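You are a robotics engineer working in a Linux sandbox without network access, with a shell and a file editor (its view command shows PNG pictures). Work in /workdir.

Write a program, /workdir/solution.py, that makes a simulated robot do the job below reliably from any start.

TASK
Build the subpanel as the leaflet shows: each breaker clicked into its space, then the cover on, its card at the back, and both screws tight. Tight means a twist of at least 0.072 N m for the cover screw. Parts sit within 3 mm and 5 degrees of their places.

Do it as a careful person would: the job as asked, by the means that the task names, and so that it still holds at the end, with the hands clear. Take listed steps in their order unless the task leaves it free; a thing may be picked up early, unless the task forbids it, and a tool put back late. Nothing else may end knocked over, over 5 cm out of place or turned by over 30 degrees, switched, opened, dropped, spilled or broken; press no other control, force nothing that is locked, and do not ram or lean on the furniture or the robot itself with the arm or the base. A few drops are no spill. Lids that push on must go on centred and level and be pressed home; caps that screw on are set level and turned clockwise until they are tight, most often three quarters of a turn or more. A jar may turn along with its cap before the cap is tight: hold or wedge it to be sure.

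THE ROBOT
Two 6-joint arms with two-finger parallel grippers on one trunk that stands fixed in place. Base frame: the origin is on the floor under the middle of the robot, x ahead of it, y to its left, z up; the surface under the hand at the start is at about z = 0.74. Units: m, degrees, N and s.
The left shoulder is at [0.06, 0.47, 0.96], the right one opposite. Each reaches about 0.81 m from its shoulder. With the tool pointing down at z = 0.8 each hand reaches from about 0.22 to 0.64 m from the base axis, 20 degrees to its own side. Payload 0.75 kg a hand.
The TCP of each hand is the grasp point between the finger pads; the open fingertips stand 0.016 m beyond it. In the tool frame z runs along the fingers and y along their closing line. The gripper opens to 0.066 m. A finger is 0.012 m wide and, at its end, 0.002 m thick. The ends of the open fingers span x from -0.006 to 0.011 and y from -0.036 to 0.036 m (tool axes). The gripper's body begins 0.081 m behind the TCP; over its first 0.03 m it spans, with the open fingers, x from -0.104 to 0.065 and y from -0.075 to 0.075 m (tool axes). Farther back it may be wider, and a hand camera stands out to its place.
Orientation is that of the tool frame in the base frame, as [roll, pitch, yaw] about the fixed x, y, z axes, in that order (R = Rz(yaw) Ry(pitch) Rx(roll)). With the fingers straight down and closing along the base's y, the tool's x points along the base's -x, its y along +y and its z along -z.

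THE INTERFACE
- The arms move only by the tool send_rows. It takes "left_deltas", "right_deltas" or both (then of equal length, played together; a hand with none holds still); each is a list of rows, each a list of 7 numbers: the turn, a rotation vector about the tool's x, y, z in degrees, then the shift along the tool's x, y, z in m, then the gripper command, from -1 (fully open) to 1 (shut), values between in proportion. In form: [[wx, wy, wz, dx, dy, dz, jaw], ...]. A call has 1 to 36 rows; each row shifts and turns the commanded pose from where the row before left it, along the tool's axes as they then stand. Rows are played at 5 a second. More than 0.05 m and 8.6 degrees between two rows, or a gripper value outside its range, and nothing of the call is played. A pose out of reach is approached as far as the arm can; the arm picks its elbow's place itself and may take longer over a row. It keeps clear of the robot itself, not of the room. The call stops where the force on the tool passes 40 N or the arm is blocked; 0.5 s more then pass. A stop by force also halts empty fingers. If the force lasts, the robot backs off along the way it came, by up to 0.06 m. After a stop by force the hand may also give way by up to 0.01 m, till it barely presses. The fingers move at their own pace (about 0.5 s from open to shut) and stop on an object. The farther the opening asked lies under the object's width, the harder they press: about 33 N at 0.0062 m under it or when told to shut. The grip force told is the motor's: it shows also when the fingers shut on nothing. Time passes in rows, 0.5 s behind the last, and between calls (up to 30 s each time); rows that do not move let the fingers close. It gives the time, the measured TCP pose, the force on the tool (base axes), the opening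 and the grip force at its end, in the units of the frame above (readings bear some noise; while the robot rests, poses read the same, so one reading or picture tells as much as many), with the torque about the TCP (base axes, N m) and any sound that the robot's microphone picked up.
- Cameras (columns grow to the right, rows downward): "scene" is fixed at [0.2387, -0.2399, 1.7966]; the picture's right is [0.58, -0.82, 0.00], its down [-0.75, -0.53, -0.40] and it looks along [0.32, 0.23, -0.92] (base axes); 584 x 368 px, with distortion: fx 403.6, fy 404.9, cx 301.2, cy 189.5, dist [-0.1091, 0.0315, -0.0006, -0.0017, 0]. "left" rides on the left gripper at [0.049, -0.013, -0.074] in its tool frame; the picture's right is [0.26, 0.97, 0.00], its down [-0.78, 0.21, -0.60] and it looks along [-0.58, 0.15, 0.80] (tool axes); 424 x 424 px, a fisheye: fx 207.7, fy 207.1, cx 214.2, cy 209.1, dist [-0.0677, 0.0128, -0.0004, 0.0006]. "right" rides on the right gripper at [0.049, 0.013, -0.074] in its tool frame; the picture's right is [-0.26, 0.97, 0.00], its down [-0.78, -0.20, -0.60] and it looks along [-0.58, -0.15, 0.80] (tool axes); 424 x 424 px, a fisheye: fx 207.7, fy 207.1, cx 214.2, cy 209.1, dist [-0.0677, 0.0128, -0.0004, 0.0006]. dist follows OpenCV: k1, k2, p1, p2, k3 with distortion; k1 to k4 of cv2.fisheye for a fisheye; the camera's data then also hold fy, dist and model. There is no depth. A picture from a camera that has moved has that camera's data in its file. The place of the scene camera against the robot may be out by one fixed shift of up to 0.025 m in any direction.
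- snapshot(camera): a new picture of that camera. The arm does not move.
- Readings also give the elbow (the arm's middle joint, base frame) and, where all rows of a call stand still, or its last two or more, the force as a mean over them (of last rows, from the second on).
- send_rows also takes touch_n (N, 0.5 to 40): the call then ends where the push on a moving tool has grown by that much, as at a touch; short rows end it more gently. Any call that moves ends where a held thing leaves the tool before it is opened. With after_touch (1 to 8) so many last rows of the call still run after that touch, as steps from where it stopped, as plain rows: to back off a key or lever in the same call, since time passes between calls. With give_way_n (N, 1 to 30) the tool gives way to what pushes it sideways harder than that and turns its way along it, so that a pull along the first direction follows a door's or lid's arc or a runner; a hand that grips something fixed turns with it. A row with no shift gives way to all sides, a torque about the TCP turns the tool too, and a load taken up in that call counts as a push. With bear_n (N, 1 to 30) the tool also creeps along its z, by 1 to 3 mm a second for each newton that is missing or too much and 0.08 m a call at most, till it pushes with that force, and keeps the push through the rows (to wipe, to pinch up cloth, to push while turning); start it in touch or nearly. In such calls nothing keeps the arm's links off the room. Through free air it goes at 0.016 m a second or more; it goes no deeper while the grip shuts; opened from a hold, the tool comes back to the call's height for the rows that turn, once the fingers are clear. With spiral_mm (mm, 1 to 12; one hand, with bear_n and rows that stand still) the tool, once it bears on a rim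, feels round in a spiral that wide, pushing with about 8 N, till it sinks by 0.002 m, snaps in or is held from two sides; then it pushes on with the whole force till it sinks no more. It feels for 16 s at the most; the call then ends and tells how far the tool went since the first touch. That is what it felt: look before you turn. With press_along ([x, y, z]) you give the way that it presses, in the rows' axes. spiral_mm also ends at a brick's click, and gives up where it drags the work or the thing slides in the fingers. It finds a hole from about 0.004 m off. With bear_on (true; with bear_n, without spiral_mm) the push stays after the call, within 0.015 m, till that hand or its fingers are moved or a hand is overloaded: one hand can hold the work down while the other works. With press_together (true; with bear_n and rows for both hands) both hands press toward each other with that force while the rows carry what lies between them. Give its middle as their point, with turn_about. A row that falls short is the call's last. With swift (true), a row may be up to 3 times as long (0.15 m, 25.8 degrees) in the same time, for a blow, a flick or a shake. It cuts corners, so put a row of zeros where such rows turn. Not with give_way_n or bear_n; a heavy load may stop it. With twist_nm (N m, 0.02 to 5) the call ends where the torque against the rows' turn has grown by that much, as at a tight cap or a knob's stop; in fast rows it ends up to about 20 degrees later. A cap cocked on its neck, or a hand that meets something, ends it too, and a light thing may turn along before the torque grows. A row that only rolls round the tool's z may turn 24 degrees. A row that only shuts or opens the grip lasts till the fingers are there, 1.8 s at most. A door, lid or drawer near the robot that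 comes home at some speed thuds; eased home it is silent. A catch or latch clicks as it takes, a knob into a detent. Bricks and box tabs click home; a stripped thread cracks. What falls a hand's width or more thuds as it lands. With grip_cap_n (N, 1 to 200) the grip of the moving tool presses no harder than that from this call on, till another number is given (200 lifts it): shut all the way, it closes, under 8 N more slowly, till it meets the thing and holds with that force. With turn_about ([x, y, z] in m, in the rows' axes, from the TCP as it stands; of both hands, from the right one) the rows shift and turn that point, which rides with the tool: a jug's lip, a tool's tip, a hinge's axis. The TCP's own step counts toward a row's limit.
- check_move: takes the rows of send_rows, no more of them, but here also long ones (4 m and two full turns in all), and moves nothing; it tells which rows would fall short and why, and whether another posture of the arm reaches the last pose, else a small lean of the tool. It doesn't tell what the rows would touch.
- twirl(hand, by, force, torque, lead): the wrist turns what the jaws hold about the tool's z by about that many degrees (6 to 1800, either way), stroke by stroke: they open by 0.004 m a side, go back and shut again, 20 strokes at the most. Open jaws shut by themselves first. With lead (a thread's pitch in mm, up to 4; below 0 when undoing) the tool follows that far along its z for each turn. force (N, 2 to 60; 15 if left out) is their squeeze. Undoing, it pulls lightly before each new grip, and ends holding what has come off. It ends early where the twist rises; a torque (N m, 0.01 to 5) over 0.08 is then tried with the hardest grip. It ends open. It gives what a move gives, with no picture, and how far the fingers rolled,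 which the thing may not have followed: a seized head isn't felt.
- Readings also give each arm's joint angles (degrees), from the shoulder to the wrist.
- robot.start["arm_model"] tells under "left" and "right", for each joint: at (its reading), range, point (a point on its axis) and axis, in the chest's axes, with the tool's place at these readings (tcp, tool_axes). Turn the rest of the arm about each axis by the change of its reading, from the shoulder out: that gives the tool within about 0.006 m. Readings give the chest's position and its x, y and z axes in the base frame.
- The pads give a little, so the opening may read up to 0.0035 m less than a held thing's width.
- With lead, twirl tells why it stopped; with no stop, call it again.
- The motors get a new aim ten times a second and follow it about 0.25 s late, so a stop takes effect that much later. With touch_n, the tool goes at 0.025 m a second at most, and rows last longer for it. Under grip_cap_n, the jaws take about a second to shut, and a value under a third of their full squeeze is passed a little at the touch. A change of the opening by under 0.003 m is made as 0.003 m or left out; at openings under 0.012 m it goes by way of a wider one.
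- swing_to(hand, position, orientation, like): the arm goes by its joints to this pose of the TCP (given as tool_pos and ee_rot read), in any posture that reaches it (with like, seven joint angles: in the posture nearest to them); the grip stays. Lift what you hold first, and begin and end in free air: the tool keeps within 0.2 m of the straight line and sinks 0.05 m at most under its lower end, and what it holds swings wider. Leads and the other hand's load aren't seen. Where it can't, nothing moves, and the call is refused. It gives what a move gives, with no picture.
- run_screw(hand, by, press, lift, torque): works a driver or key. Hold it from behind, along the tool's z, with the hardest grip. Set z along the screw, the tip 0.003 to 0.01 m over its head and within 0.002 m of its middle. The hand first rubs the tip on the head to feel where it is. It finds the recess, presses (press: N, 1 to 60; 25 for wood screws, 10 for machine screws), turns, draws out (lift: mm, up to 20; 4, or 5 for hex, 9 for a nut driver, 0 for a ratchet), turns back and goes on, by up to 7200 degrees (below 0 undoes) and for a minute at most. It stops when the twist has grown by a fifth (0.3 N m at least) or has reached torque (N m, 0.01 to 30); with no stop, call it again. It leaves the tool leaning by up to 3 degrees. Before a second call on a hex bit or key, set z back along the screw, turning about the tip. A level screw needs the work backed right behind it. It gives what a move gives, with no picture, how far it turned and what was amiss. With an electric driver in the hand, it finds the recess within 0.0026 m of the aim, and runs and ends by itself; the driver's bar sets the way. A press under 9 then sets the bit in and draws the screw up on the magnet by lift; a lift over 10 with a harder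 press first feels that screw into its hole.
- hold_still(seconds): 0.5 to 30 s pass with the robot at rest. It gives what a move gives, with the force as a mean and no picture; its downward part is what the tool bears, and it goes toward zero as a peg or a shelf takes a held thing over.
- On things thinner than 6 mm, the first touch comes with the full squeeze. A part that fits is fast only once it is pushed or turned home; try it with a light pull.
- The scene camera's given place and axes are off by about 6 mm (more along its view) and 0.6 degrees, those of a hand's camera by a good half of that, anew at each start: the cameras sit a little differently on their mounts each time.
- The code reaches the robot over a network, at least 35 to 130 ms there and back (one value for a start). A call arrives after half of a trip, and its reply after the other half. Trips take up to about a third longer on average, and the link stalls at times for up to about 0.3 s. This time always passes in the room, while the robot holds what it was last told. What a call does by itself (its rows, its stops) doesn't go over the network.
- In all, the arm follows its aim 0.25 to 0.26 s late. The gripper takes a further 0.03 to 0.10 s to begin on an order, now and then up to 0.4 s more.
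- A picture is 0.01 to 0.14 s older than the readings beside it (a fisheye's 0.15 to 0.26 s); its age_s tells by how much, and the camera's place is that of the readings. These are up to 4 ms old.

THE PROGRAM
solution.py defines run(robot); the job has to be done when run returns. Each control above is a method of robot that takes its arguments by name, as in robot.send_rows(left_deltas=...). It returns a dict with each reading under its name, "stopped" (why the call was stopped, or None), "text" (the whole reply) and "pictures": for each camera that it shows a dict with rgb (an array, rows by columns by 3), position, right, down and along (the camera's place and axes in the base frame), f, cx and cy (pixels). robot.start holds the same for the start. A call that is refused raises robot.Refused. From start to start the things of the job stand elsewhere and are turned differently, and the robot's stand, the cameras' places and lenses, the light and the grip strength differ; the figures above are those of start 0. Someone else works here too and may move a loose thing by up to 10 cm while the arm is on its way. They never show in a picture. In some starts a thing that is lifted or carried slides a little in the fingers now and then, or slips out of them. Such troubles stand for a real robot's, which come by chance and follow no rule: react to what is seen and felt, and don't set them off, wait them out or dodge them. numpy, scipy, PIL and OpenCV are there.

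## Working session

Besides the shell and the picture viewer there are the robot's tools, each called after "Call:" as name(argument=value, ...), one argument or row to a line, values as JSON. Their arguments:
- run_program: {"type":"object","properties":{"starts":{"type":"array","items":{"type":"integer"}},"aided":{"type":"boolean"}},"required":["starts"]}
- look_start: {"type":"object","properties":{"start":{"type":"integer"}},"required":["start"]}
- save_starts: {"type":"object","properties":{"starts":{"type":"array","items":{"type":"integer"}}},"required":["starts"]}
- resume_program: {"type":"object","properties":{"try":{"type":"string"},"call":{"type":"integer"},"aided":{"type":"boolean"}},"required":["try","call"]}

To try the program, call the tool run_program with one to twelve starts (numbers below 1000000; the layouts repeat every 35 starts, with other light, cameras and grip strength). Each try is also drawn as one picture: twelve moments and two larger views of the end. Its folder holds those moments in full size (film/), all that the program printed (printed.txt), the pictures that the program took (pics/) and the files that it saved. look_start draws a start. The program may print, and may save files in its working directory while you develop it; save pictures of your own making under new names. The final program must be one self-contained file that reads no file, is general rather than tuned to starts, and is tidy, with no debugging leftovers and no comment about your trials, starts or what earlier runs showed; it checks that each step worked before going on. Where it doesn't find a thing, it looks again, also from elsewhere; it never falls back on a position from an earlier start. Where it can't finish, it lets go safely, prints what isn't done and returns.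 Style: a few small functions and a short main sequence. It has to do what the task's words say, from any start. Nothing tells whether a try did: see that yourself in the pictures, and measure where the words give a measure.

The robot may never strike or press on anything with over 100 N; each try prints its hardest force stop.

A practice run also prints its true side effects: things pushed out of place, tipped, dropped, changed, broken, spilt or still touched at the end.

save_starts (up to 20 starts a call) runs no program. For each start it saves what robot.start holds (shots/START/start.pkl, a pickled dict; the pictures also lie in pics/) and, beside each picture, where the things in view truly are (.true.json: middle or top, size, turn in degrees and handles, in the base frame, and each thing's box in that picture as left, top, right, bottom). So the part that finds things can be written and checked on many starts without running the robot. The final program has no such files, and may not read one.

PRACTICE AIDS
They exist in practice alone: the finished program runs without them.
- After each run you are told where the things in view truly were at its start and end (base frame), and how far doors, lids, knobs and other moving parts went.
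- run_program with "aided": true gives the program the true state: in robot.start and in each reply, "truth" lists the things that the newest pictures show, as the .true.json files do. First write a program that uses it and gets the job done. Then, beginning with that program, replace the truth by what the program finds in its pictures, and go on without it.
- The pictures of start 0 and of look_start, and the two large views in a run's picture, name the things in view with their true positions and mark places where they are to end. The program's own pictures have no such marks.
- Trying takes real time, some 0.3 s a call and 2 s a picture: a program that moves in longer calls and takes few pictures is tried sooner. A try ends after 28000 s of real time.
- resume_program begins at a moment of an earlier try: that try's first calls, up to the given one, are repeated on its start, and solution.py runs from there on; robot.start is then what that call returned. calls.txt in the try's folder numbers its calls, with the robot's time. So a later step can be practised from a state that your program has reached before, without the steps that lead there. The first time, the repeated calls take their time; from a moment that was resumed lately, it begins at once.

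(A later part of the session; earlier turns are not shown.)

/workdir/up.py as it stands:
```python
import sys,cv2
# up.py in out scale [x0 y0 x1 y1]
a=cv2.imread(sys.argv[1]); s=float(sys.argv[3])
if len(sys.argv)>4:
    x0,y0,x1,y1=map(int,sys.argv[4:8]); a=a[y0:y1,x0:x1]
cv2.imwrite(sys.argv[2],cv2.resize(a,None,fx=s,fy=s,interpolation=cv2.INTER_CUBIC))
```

View /workdir/v/a.png

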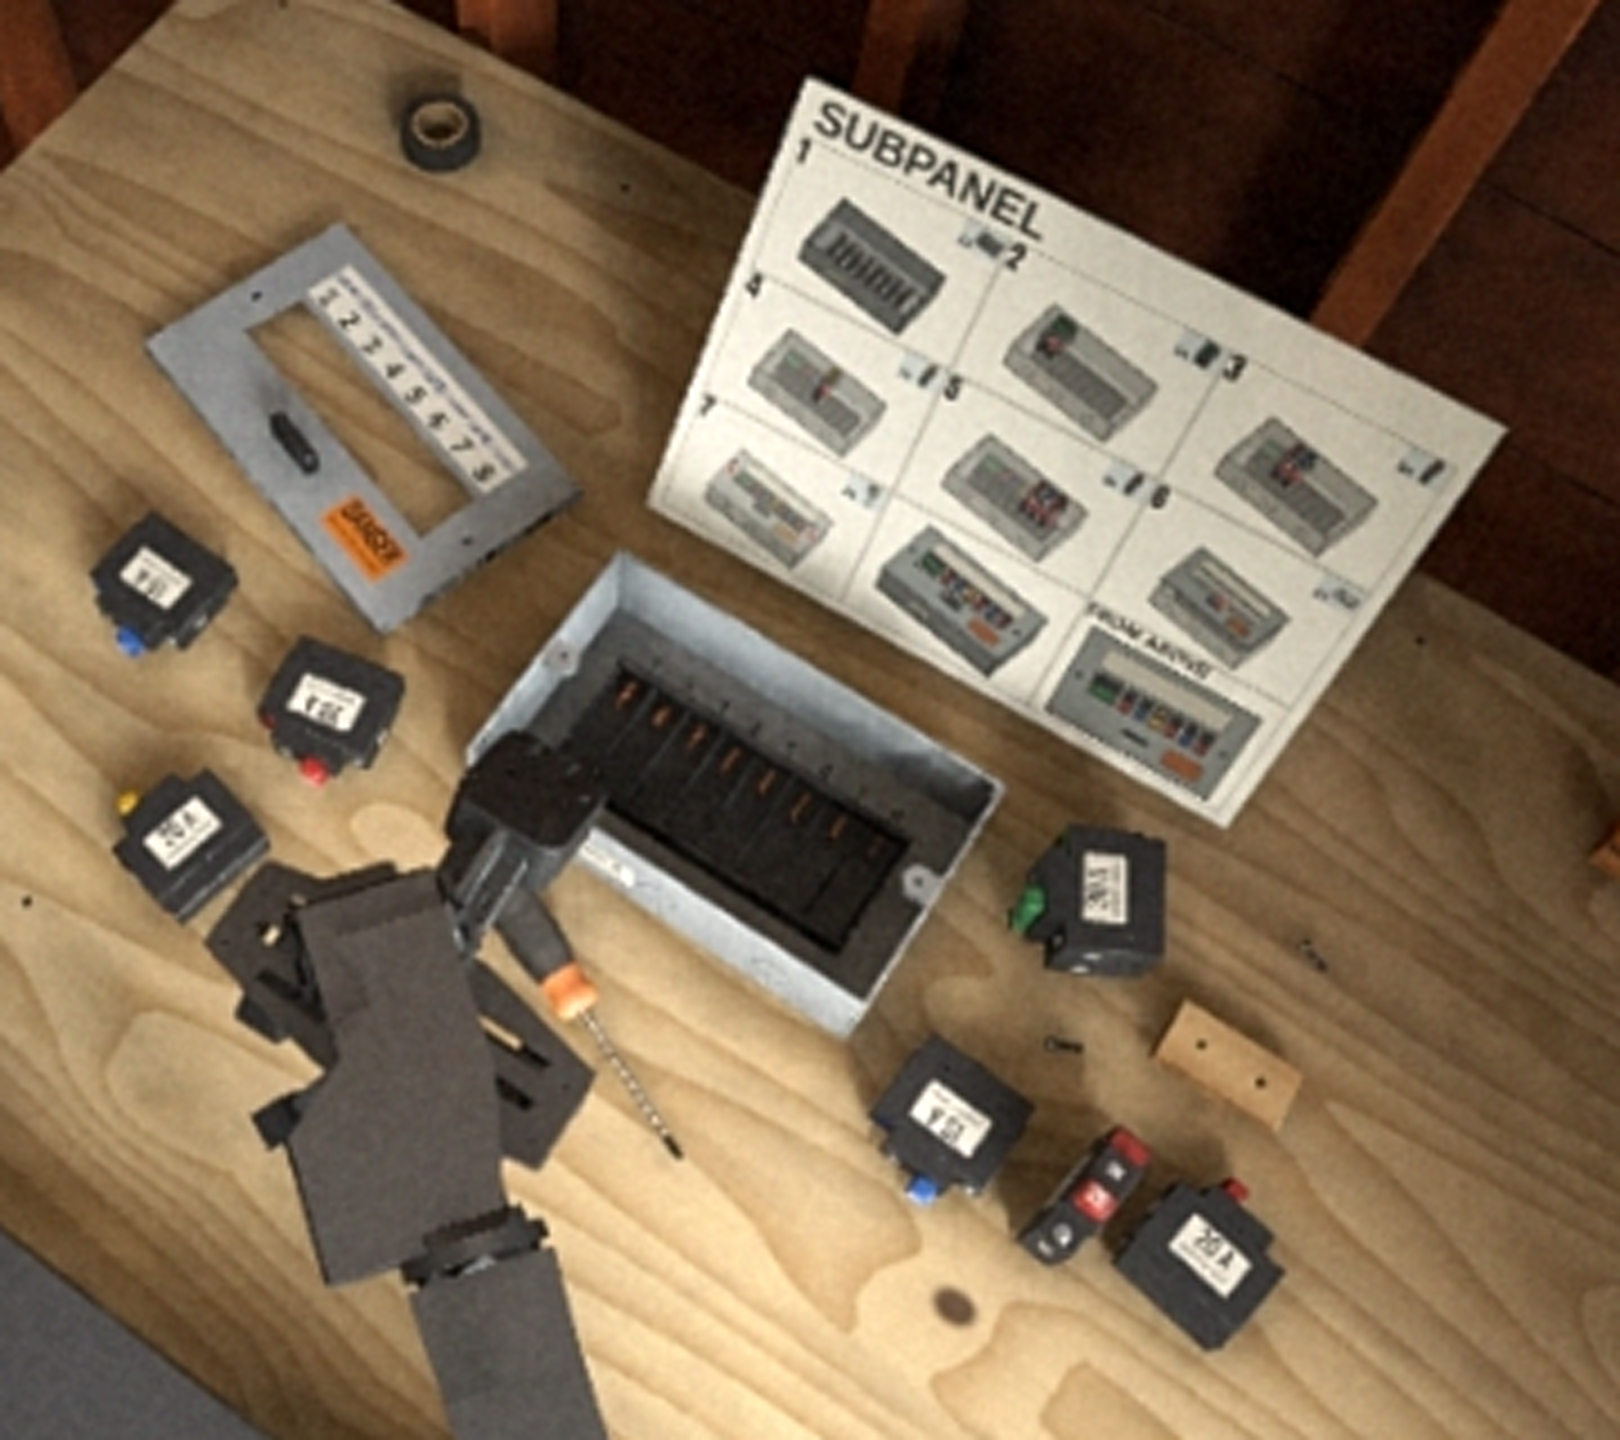

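View /workdir/v/b.png

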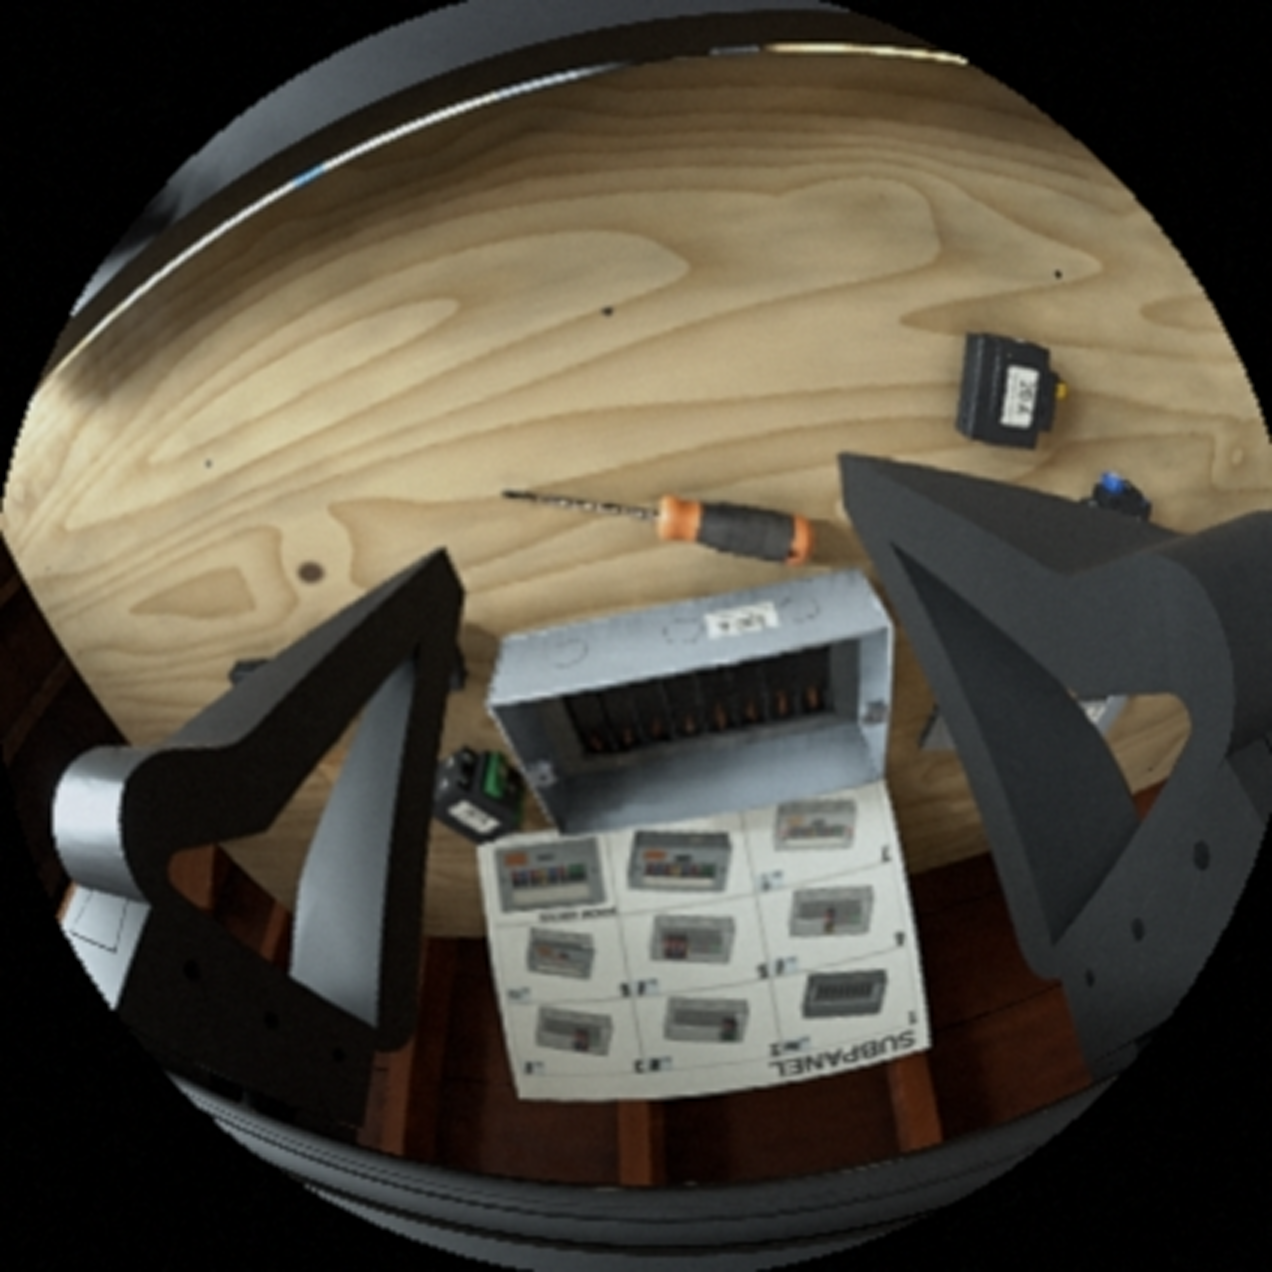

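```bash
cd /workdir; python3 - <<'E'
import cv2,numpy as np
ims=[cv2.imread(f'shots/{s}/pics/000_scene.png') for s in [1,2,3,4,9,10,14,19,22,24,28,31]]
print([i.shape for i in ims])
ims=[cv2.resize(i,(584,368)) for i in ims]
cv2.imwrite('v/a.png',np.vstack([np.hstack(ims[i:i+3]) for i in range(0,12,3)]))
import pickle
for s in range(0,35,3):
    st=pickle.load(open(f'shots/{s}/start.pkl','rb'))
    print(s,st['left_tool_pos'],st['right_tool_pos'],st['chest position'],st['arm_model']['left']['point'][1],[ (p['rgb'].shape[:2],p['f'],p['cx'],p['cy']) for p in st['pictures'].values()])
E
```

```text
[(368, 584, 3), (368, 584, 3), (368, 584, 3), (368, 584, 3), (368, 584, 3), (368, 584, 3), (368, 584, 3), (368, 584, 3), (368, 584, 3), (368, 584, 3), (368, 584, 3), (368, 584, 3)]
0 [0.3071, 0.1773, 1.0857] [0.3427, -0.0909, 1.0346] [0.0, 0.0001, 0.96] [0.06, 0.47, 0.0] [((368, 584), 403.6, 301.2, 189.5), ((424, 424), 207.7, 214.2, 209.1), ((424, 424), 207.7, 214.2, 209.1)]
3 [0.2974, 0.1931, 1.0887] [0.3438, -0.0829, 1.0236] [-0.0, 0.0, 0.96] [0.06, 0.47, 0.0] [((368, 584), 315.4, 301.2, 189.5), ((424, 424), 207.7, 214.2, 209.1), ((424, 424), 207.7, 214.2, 209.1)]
6 [0.383, 0.3115, 1.011] [0.3485, -0.0613, 1.0162] [0.0001, 0.0002, 0.9601] [0.06, 0.47, 0.0] [((368, 584), 327.6, 301.2, 189.5), ((424, 424), 207.7, 214.2, 209.1), ((424, 424), 207.7, 214.2, 209.1)]
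9 [0.3626, 0.2083, 1.0364] [0.3382, -0.1029, 0.9912] [0.0002, 0.0001, 0.9598] [0.06, 0.47, 0.0] [((368, 584), 462.9, 301.2, 189.5), ((424, 424), 207.7, 214.2, 209.1), ((424, 424), 207.7, 214.2, 209.1)]
12 [0.3919, 0.2182, 1.0302] [0.2811, -0.0723, 1.0613] [-0.0001, -0.0001, 0.96] [0.06, 0.47, 0.0] [((368, 584), 309.2, 301.2, 189.5), ((424, 424), 207.7, 214.2, 209.1), ((424, 424), 207.7, 214.2, 209.1)]
15 [0.3178, 0.1565, 1.0365] [0.3962, -0.224, 0.986] [-0.0, -0.0, 0.9601] [0.06, 0.47, 0.0] [((368, 584), 375.7, 301.2, 189.5), ((424, 424), 207.7, 214.2, 209.1), ((424, 424), 207.7, 214.2, 209.1)]
18 [0.3176, 0.158, 1.0849] [0.3578, -0.6795, 1.0378] [0.0001, 0.0001, 0.9601] [0.06, 0.47, 0.0] [((368, 584), 378.1, 301.2, 189.5), ((424, 424), 207.7, 214.2, 209.1), ((424, 424), 207.7, 214.2, 209.1)]
21 [0.4313, 0.2586, 0.9873] [0.3475, -0.0672, 1.0208] [-0.0, -0.0, 0.9599] [0.06, 0.47, 0.0] [((368, 584), 310.2, 301.2, 189.5), ((424, 424), 207.7, 214.2, 209.1), ((424, 424), 207.7, 214.2, 209.1)]
24 [0.3255, 0.14, 1.0001] [0.3064, -0.1781, 1.0786] [-0.0001, -0.0001, 0.96] [0.06, 0.47, 0.0] [((368, 584), 357.5, 301.2, 189.5), ((424, 424), 207.7, 214.2, 209.1), ((424, 424), 207.7, 214.2, 209.1)]
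27 [0.3321, 0.123, 0.9829] [0.322, -0.1479, 1.0294] [0.0001, 0.0001, 0.96] [0.06, 0.47, 0.0] [((368, 584), 304.7, 301.2, 189.5), ((424, 424), 207.7, 214.2, 209.1), ((424, 424), 207.7, 214.2, 209.1)]
30 [0.3949, 0.3481, 1.0178] [0.3524, -0.0325, 0.9606] [0.0001, -0.0, 0.96] [0.06, 0.47, 0.0] [((368, 584), 378.9, 301.2, 189.5), ((424, 424), 207.7, 214.2, 209.1), ((424, 424), 207.7, 214.2, 209.1)]
33 [0.3765, 0.2582, 1.0742] [0.278, -0.0828, 1.0871] [0.0001, -0.0, 0.96] [0.06, 0.47, 0.0] [((368, 584), 340.9, 301.2, 189.5), ((424, 424), 207.7, 214.2, 209.1), ((424, 424), 207.7, 214.2, 209.1)]
```

View /workdir/v/a.png

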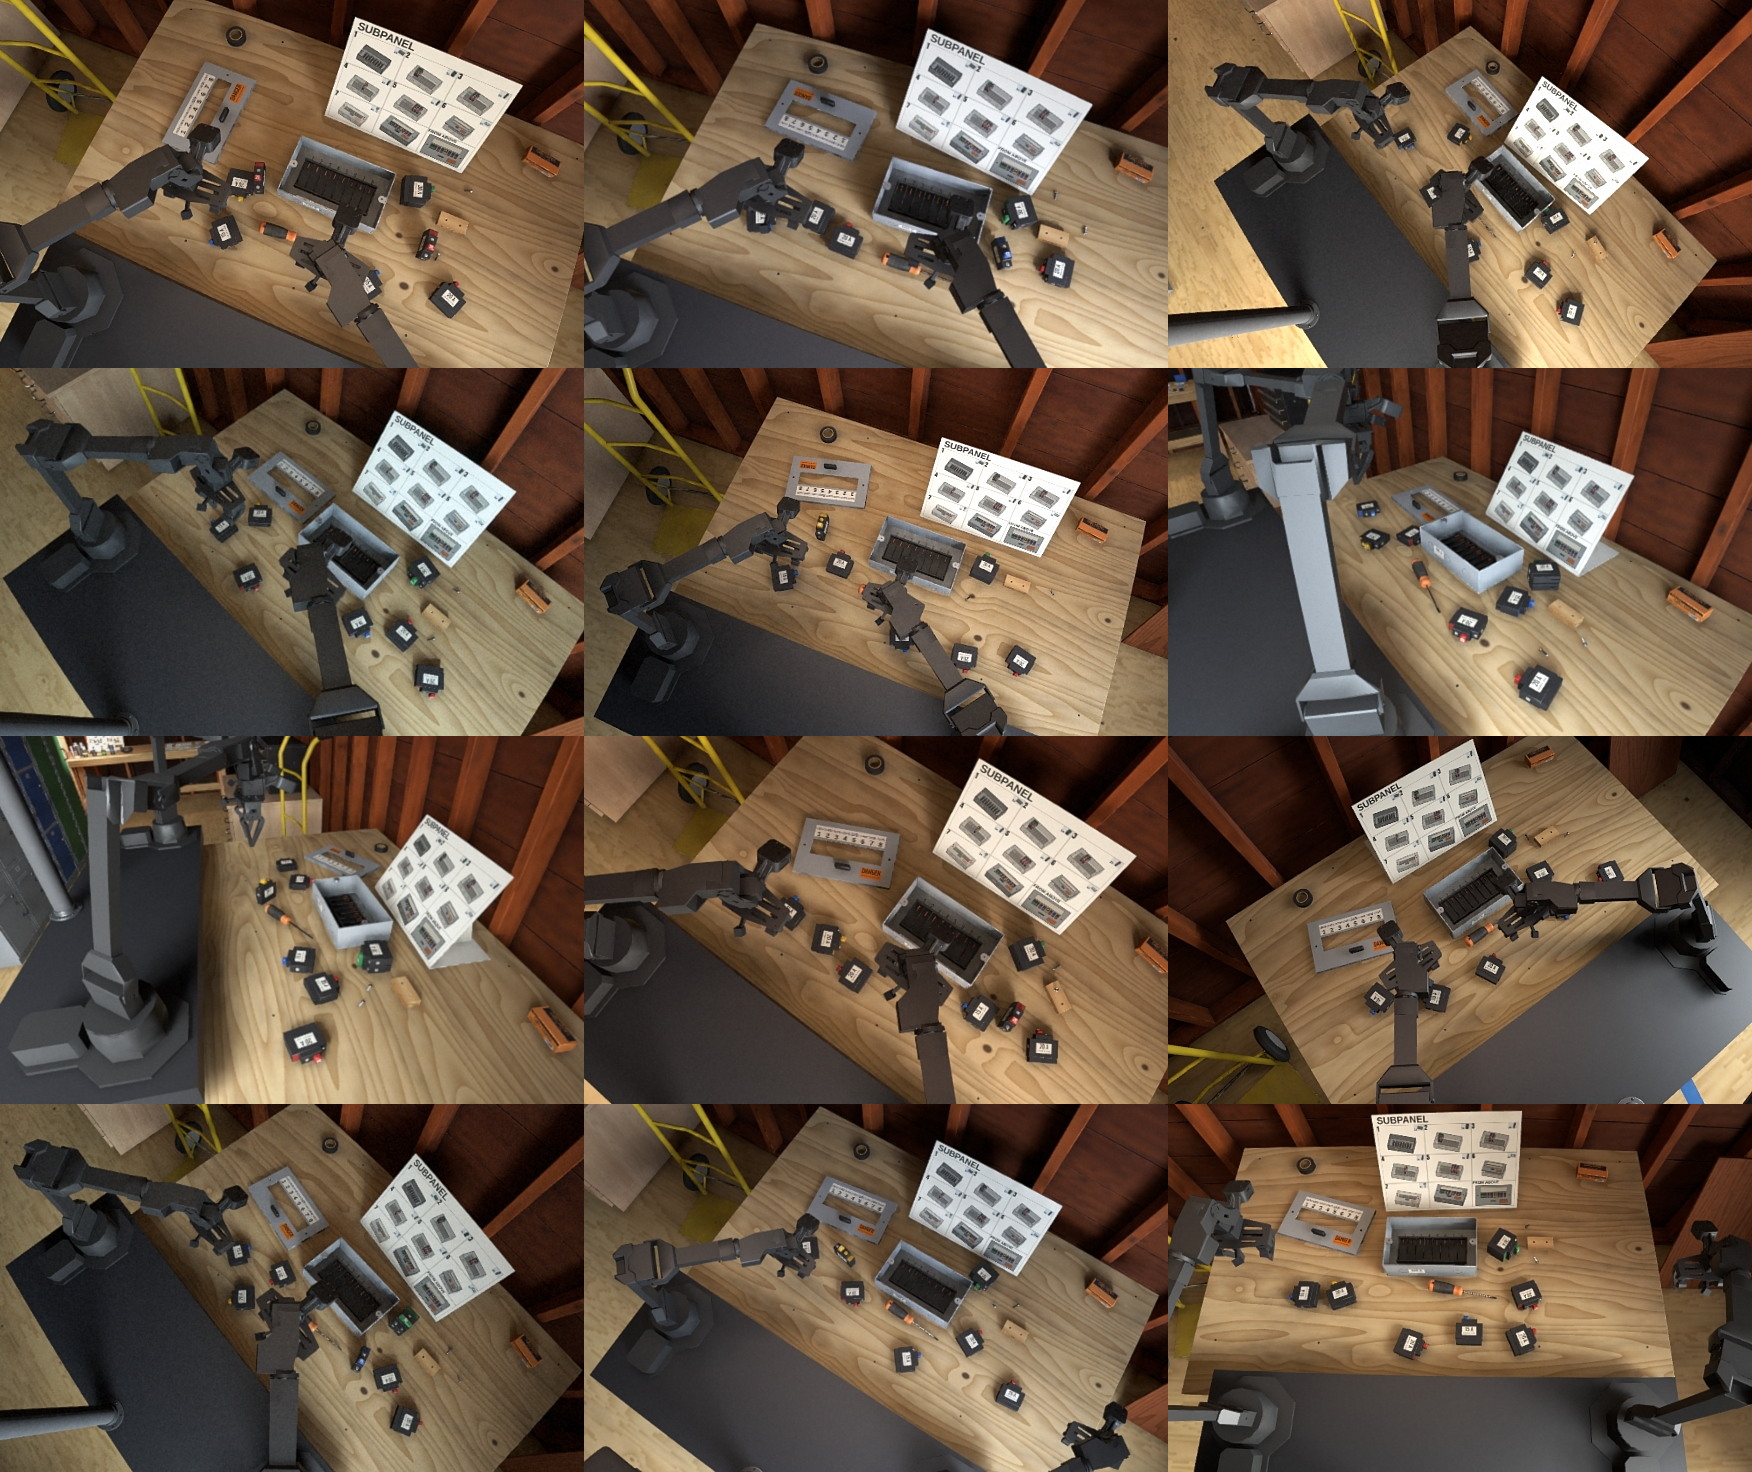

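Call:
look_start(
  start=1,
)

```text
t: 0.0
left_tool_pos: [0.3772, 0.239, 1.0084]
left_ee_rot: [179.7, -0.5, -180.0]
left_contact_force: [-0.1, -0.7, -0.8]
left_torque: [-0.03, -0.03, -0.02]
left_width: 0.066
left_grip_force: 0.1
left_joint angles: [36.1, 7.4, 0.0, 90.6, 0.1, 82.7, 36.0]
left_elbow: [0.1389, 0.413, 1.2501]
right_tool_pos: [0.3498, -0.0499, 0.9604]
right_ee_rot: [-179.3, -0.5, -179.9]
right_contact_force: [0.0, 0.2, -0.6]
right_torque: [0.01, 0.01, 0.01]
right_width: 0.066
right_grip_force: 0.1
right_joint angles: [55.4, 33.2, 0.0, 60.4, 0.0, 87.3, 55.2]
right_elbow: [0.1812, -0.2939, 1.1789]
chest position: [-0.0001, -0.0001, 0.96]
chest axes: [[1.0, 0.0, 0.0], [0.0, 1.0, 0.0], [0.0, 0.0, 1.0]]
pictures: runs/003_start1/pics/000_scene.png, runs/003_start1/pics/000_right.png, runs/003_start1/pics/000_left.png
```

```bash
cd /workdir; cat > solution.py <<'E'
import numpy as np, pickle, os, sys
from scipy.spatial.transform import Rotation as Rot
def pose(r,h):
    return np.array(r[h+'_tool_pos']), Rot.from_euler('xyz',r[h+'_ee_rot'],degrees=True).as_matrix()
def rows(p0,R0,p1,R1,jaw,step=0.03,turn=7):
    rv=Rot.from_matrix(R0.T@R1).as_rotvec()
    n=int(max(1,np.ceil(np.linalg.norm(p1-p0)/step),np.ceil(np.degrees(np.linalg.norm(rv))/turn)))
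    out=[];R=R0
    for i in range(n):
        out.append([*np.degrees(rv/n),*(R.T@(p1-p0)/n),jaw]); R=R@Rot.from_rotvec(rv/n).as_matrix()
    return [[float(x) for x in r] for r in out]
def down(yaw=0,pitch=0):
    return Rot.from_euler('z',yaw,degrees=True).as_matrix()@Rot.from_euler('y',-pitch,degrees=True).as_matrix()@np.diag([-1.,1,-1])
def run(robot):
    print(os.getcwd(),os.listdir('.'),os.path.exists('/workdir/up.py'),[x for x in dir(robot) if x[0]!='_'])
    r=robot.start
    print(r.get('truth'))
    log=[]
    def go(h,p,R,jaw=-1):
        nonlocal r
        p0,R0=pose(r,h)
        r=robot.send_rows(**{h+'_deltas':rows(p0,R0,np.array(p),R,jaw)})
        p1,R1=pose(r,h)
        print(h,p,p1,Rot.from_matrix(R1@R.T).as_rotvec(degrees=True).round(1),r['stopped'],list(r['pictures']),r['t'])
        log.append(r)
    def snap(c):
        s=robot.snapshot(camera=c); log.append(s); return s
    go('left',[0.35,0.45,1.05],down())
    print(r['text'])
    go('right',[0.62,-0.16,1.02],down(0,20))
    s=snap('right'); print(s.keys(), s['text'])
    go('right',[0.70,-0.08,1.0],down(0,20))
    snap('right')
    go('right',[0.70,-0.22,1.0],down(0,20))
    snap('right')
    go('right',[0.70,-0.22,0.92],down(0,20))
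    snap('right')
    go('right',[0.70,-0.08,0.92],down(0,20))
    snap('right')
    go('right',[0.55,-0.1,0.92],down(0,0))
    snap('right')
    go('right',[0.62,-0.1,0.88],down(0,-20))
    snap('right')
    go('right',[0.5,-0.35,0.9],down(0,-20))
    snap('right')
    go('right',[0.6,-0.42,0.85],down(0,-20))
    snap('right')
    for i in range(3):
        r=robot.send_rows(right_deltas=[[0,0,0,0,0,0,-1]]); print(r['right_tool_pos'],r['right_ee_rot'],r['t'])
    for i in range(6):
        r=robot.send_rows(right_deltas=[[0,0,0,0,0,-0.002,-1]]); print(r['right_tool_pos'],r['right_ee_rot'],r['t'])
    snap('scene')
    pickle.dump(log,open('log.pkl','wb'))
E
```

```text
(no output)
```

Call:
run_program(
  starts=[0],
  aided=true,
)

```text
start 0: the program ran to its end; ended at 23 s after 29 calls; force stops 0; side effects: none; picture: runs/004_start0/film.png
truly, at the start (base frame, m): panel cover middle [0.714, 0.253, 0.756], turned -107.0 degrees; double breaker middle [0.686, -0.311, 0.765], turned -64.0 degrees; single breaker middle [0.526, 0.136, 0.752], turned 10.0 degrees; single breaker middle [0.524, -0.308, 0.752], turned -4.0 degrees; single breaker middle [0.415, 0.16, 0.752], turned -102.0 degrees; single breaker middle [0.529, -0.392, 0.782], turned -98.0 degrees; single breaker middle [0.532, 0.278, 0.752], turned -2.0 degrees; single breaker middle [0.549, -0.47, 0.752], turned 169.0 degrees; panel screwdriver middle [0.465, -0.1, 0.755], turned -112.0 degrees; subpanel box middle [0.62, -0.1, 0.777], turned -90.0 degrees
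truly, at the end (base frame, m): panel cover middle [0.714, 0.253, 0.756], turned -107.0 degrees; double breaker middle [0.686, -0.311, 0.765], turned -64.0 degrees; single breaker middle [0.526, 0.136, 0.752], turned 10.0 degrees; single breaker middle [0.524, -0.308, 0.752], turned -4.0 degrees; single breaker middle [0.415, 0.16, 0.752], turned -102.0 degrees; single breaker middle [0.529, -0.392, 0.782], turned -98.0 degrees; single breaker middle [0.532, 0.278, 0.752], turned -2.0 degrees; single breaker middle [0.549, -0.47, 0.752], turned 169.0 degrees; cover screw middle [0.743, -0.447, 0.743], turned -167.0 degrees; cover screw holder middle [0.65, -0.43, 0.749], turned -90.0 degrees; subpanel box middle [0.62, -0.1, 0.777], turned -90.0 degrees; panel screwdriver middle [0.465, -0.1, 0.755], turned -112.0 degrees; leaflet middle [0.873, -0.149, 0.873], turned -88.0 degrees; cable staple box middle [0.92, -0.62, 0.755], turned -98.0 degrees
size': [0.025, 0.076, 0.083], 'yaw': 169.0, 'tilt': 90, 'foot_top_z': [0.74, 0.765]}, {'name': 'panel screwdriver', 'centre': [0.465, -0.1, 0.755], 'size': [0.204, 0.034, 0.031], 'yaw': -112.0, 'tilt': 0, 'foot_top_z': [0.74, 0.771], 'handles': [[0.485, -0.048, 0.755]]}, {'name': 'subpanel box', 'centre': [0.62, -0.1, 0.777], 'size': [0.27, 0.16, 0.074], 'yaw': -90.0, 'tilt': 0, 'foot_top_z': [0.74, 0.814]}]
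left [0.35, 0.45, 1.05] [0.3519 0.4487 1.0454] [-0.3  1.2  0. ] None [] 2.6
t: 2.6
left_tool_pos: [0.3519, 0.4487, 1.0454]
left_ee_rot: [-179.7, -1.2, -180.0]
left_contact_force: [5.6, -0.3, 2.2]
left_torque: [0.03, 0.21, 0.01]
left_width: 0.0659
left_grip_force: 0.0
left_joint angles: [3.9, -11.7, 0.0, 105.7, 0.4, 87.2, 3.8]
left_elbow: [0.0581, 0.47, 1.2659]
right_tool_pos: [0.3429, -0.0906, 1.0343]
right_ee_rot: [-179.4, -0.4, -179.9]
right_contact_force: [1.6, 3.5, 2.0]
right_torque: [-0.12, 0.11, -0.01]
right_width: 0.0659
right_grip_force: 0.1
right_joint angles: [53.3, 24.1, 0.0, 61.3, 0.0, 95.4, 53.2]
right_elbow: [0.1661, -0.3279, 1.2099]
left joints allow a turn about the tool's z of: [170.0, -170.0]
chest position: [0.0, 0.0001, 0.96]
chest axes: [[1.0, 0.0, 0.0], [0.0, 1.0, 0.0], [0.0, 0.0, 1.0]]
right [0.62, -0.16, 1.02] [ 0.5467 -0.1407  1.0284] [ 0.2  5.4 -0. ] None [] 4.8
dict_keys(['stopped', 'text', 'taken', 'truth', 'pictures']) taken
right [0.7, -0.08, 1.0] [ 0.5478 -0.1402  1.0269] [0.3 5.3 0.1] None [] 5.9
right [0.7, -0.22, 1.0] [ 0.555  -0.1463  1.0266] [0.4 4.8 0.1] None [] 6.9
right [0.7, -0.22, 0.92] [ 0.5672 -0.1539  1.0134] [0.1 4.7 0.1] None [] 7.8
right [0.7, -0.08, 0.92] [ 0.5685 -0.1531  1.0121] [0.2 4.5 0.3] None [] 8.8
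right [0.55, -0.1, 0.92] [ 0.5687 -0.1513  0.9817] [ -1.1 -12.7   0.4] None [] 9.8
right [0.62, -0.1, 0.88] [ 0.5684 -0.1504  0.9821] [ -0.8 -32.6   0.1] None [] 10.8
right [0.5, -0.35, 0.9] [ 0.501  -0.3476  0.9031] [ 1.  -0.8  0.3] None [] 13.3
right [0.6, -0.42, 0.85] [ 0.5909 -0.4121  0.8706] [ 1.  -1.3 -0.1] None [] 15.2
[0.5895, -0.4127, 0.8677] [179.0, -19.3, -179.7] 16.2
[0.5896, -0.4128, 0.8677] [179.0, -19.3, -179.7] 17.1
[0.5896, -0.4129, 0.8678] [179.0, -19.3, -179.7] 17.9
[0.5895, -0.4131, 0.8694] [179.0, -19.3, -179.6] 18.7
[0.5892, -0.4134, 0.8715] [179.0, -19.3, -179.7] 19.8
[0.5892, -0.4135, 0.8715] [179.1, -19.3, -179.9] 20.6
[0.5893, -0.4136, 0.8714] [179.1, -19.3, -179.9] 21.5
[0.5892, -0.4137, 0.8713] [179.1, -19.3, -179.9] 22.3
[0.5887, -0.4138, 0.8714] [179.1, -19.4, -179.9] 23.1
```

```bash
cd /workdir; ls runs/004_start0 runs/004_start0/pics; head -c 600 runs/004_start0/printed.txt; echo; cat runs/004_start0/calls.txt | cut -c1-300 | head -8; python3 - <<'E'
import pickle
L=pickle.load(open('runs/004_start0/log.pkl','rb'))
print(L[1]['text'][-500:]); print(L[1].keys())
E
```

```text
runs/004_start0:
calls.txt
film
film.png
log.pkl
pics
printed.txt
solution.py

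runs/004_start0/pics:
000_left.json
000_left.png
000_right.json
000_right.png
000_scene.json
000_scene.png
003_right.json
003_right.png
006_right.json
006_right.png
008_right.json
008_right.png
010_right.json
010_right.png
012_right.json
012_right.png
014_right.json
014_right.png
016_right.json
016_right.png
019_right.json
019_right.png
021_right.json
021_right.png
033_scene.json
033_scene.png
/workdir/runs/004_start0 ['.link', 'solution.py', 'printed.txt', 'pics'] True ['Refused', 'start']
[{'name': 'panel cover', 'centre': [0.714, 0.253, 0.756], 'size': [0.278, 0.168, 0.033], 'yaw': -107.0, 'tilt': 0, 'foot_top_z': [0.74, 0.773]}, {'name': 'double breaker', 'centre': [0.686, -0.311, 0.765], 'size': [0.05, 0.076, 0.083], 'yaw': -64.0, 'tilt': 90, 'foot_top_z': [0.74, 0.79]}, {'name': 'single breaker', 'centre': [0.526, 0.136, 0.752], 'size': [0.025, 0.076, 0.083], 'yaw': 10.0, 'tilt': 90, 'foot_top_z': [0.74, 0.765]}, {'name': 'single breaker', 'centre': [0.524, -0.308, 0.752], 'si
1 2.6 s send_rows
2 4.8 s send_rows
3 4.9 s snapshot
4 5.9 s send_rows
5 6.1 s snapshot
6 6.9 s send_rows
7 7.0 s snapshot
8 7.8 s send_rows
ntact_force: [-2.9, -2.4, 1.0]
right_torque: [-0.03, 0.2, 0.0]
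right_width: 0.0659
right_grip_force: 0.1
right_joint angles: [37.0, 51.5, 0.0, 14.7, -8.7, 101.8, 34.3]
right_elbow: [0.2769, -0.3068, 1.1001]
right hand out of reach, approached as far as the arm can: row 8 (row 8: the arm is stretched; short by 0.015 m and 1.0 degrees)
right joints allow a turn about the tool's z of: [140.0, -210.0]
chest position: [0.0, 0.0001, 0.96]
chest axes: [[1.0, 0.0, 0.0], [0.0, 1.0, 0.0], [0.0, 0.0, 1.0]]
dict_keys(['stopped', 'text', 't', 'left_tool_pos', 'left_ee_rot', 'left_contact_force', 'left_torque', 'left_width', 'left_grip_force', 'left_joint angles', 'left_elbow', 'right_tool_pos', 'right_ee_rot', 'right_contact_force', 'right_torque', 'right_width', 'right_grip_force', 'right_joint angles', 'right_elbow', 'right hand out of reach, approached as far as the arm can', "right joints allow a turn about the tool's z of", 'chest position', 'chest axes', 'truth', 'pictures'])
```

```bash
cd /workdir; cat > mont.py <<'E'
import sys,cv2,numpy as np,os
# mont.py out scale cols files...
out,s,c=sys.argv[1],float(sys.argv[2]),int(sys.argv[3])
ims=[]
for f in sys.argv[4:]:
    a=cv2.imread(f); a=cv2.resize(a,None,fx=s,fy=s,interpolation=cv2.INTER_CUBIC if s>=1 else cv2.INTER_AREA)
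    cv2.putText(a,os.path.basename(f)[:-4],(4,14),0,0.45,(0,255,255),1); ims.append(a)
H=max(i.shape[0] for i in ims);W=max(i.shape[1] for i in ims)
ims=[cv2.copyMakeBorder(i,0,H-i.shape[0],0,W-i.shape[1],0) for i in ims]
while len(ims)%c: ims.append(np.zeros_like(ims[0]))
cv2.imwrite(out,np.vstack([np.hstack(ims[i:i+c]) for i in range(0,len(ims),c)]))
E
P=runs/004_start0/pics; python3 mont.py v/a.png 1.8 2 $P/010_right.png $P/016_right.png $P/019_right.png $P/021_right.png
```

```text
(no output)
```

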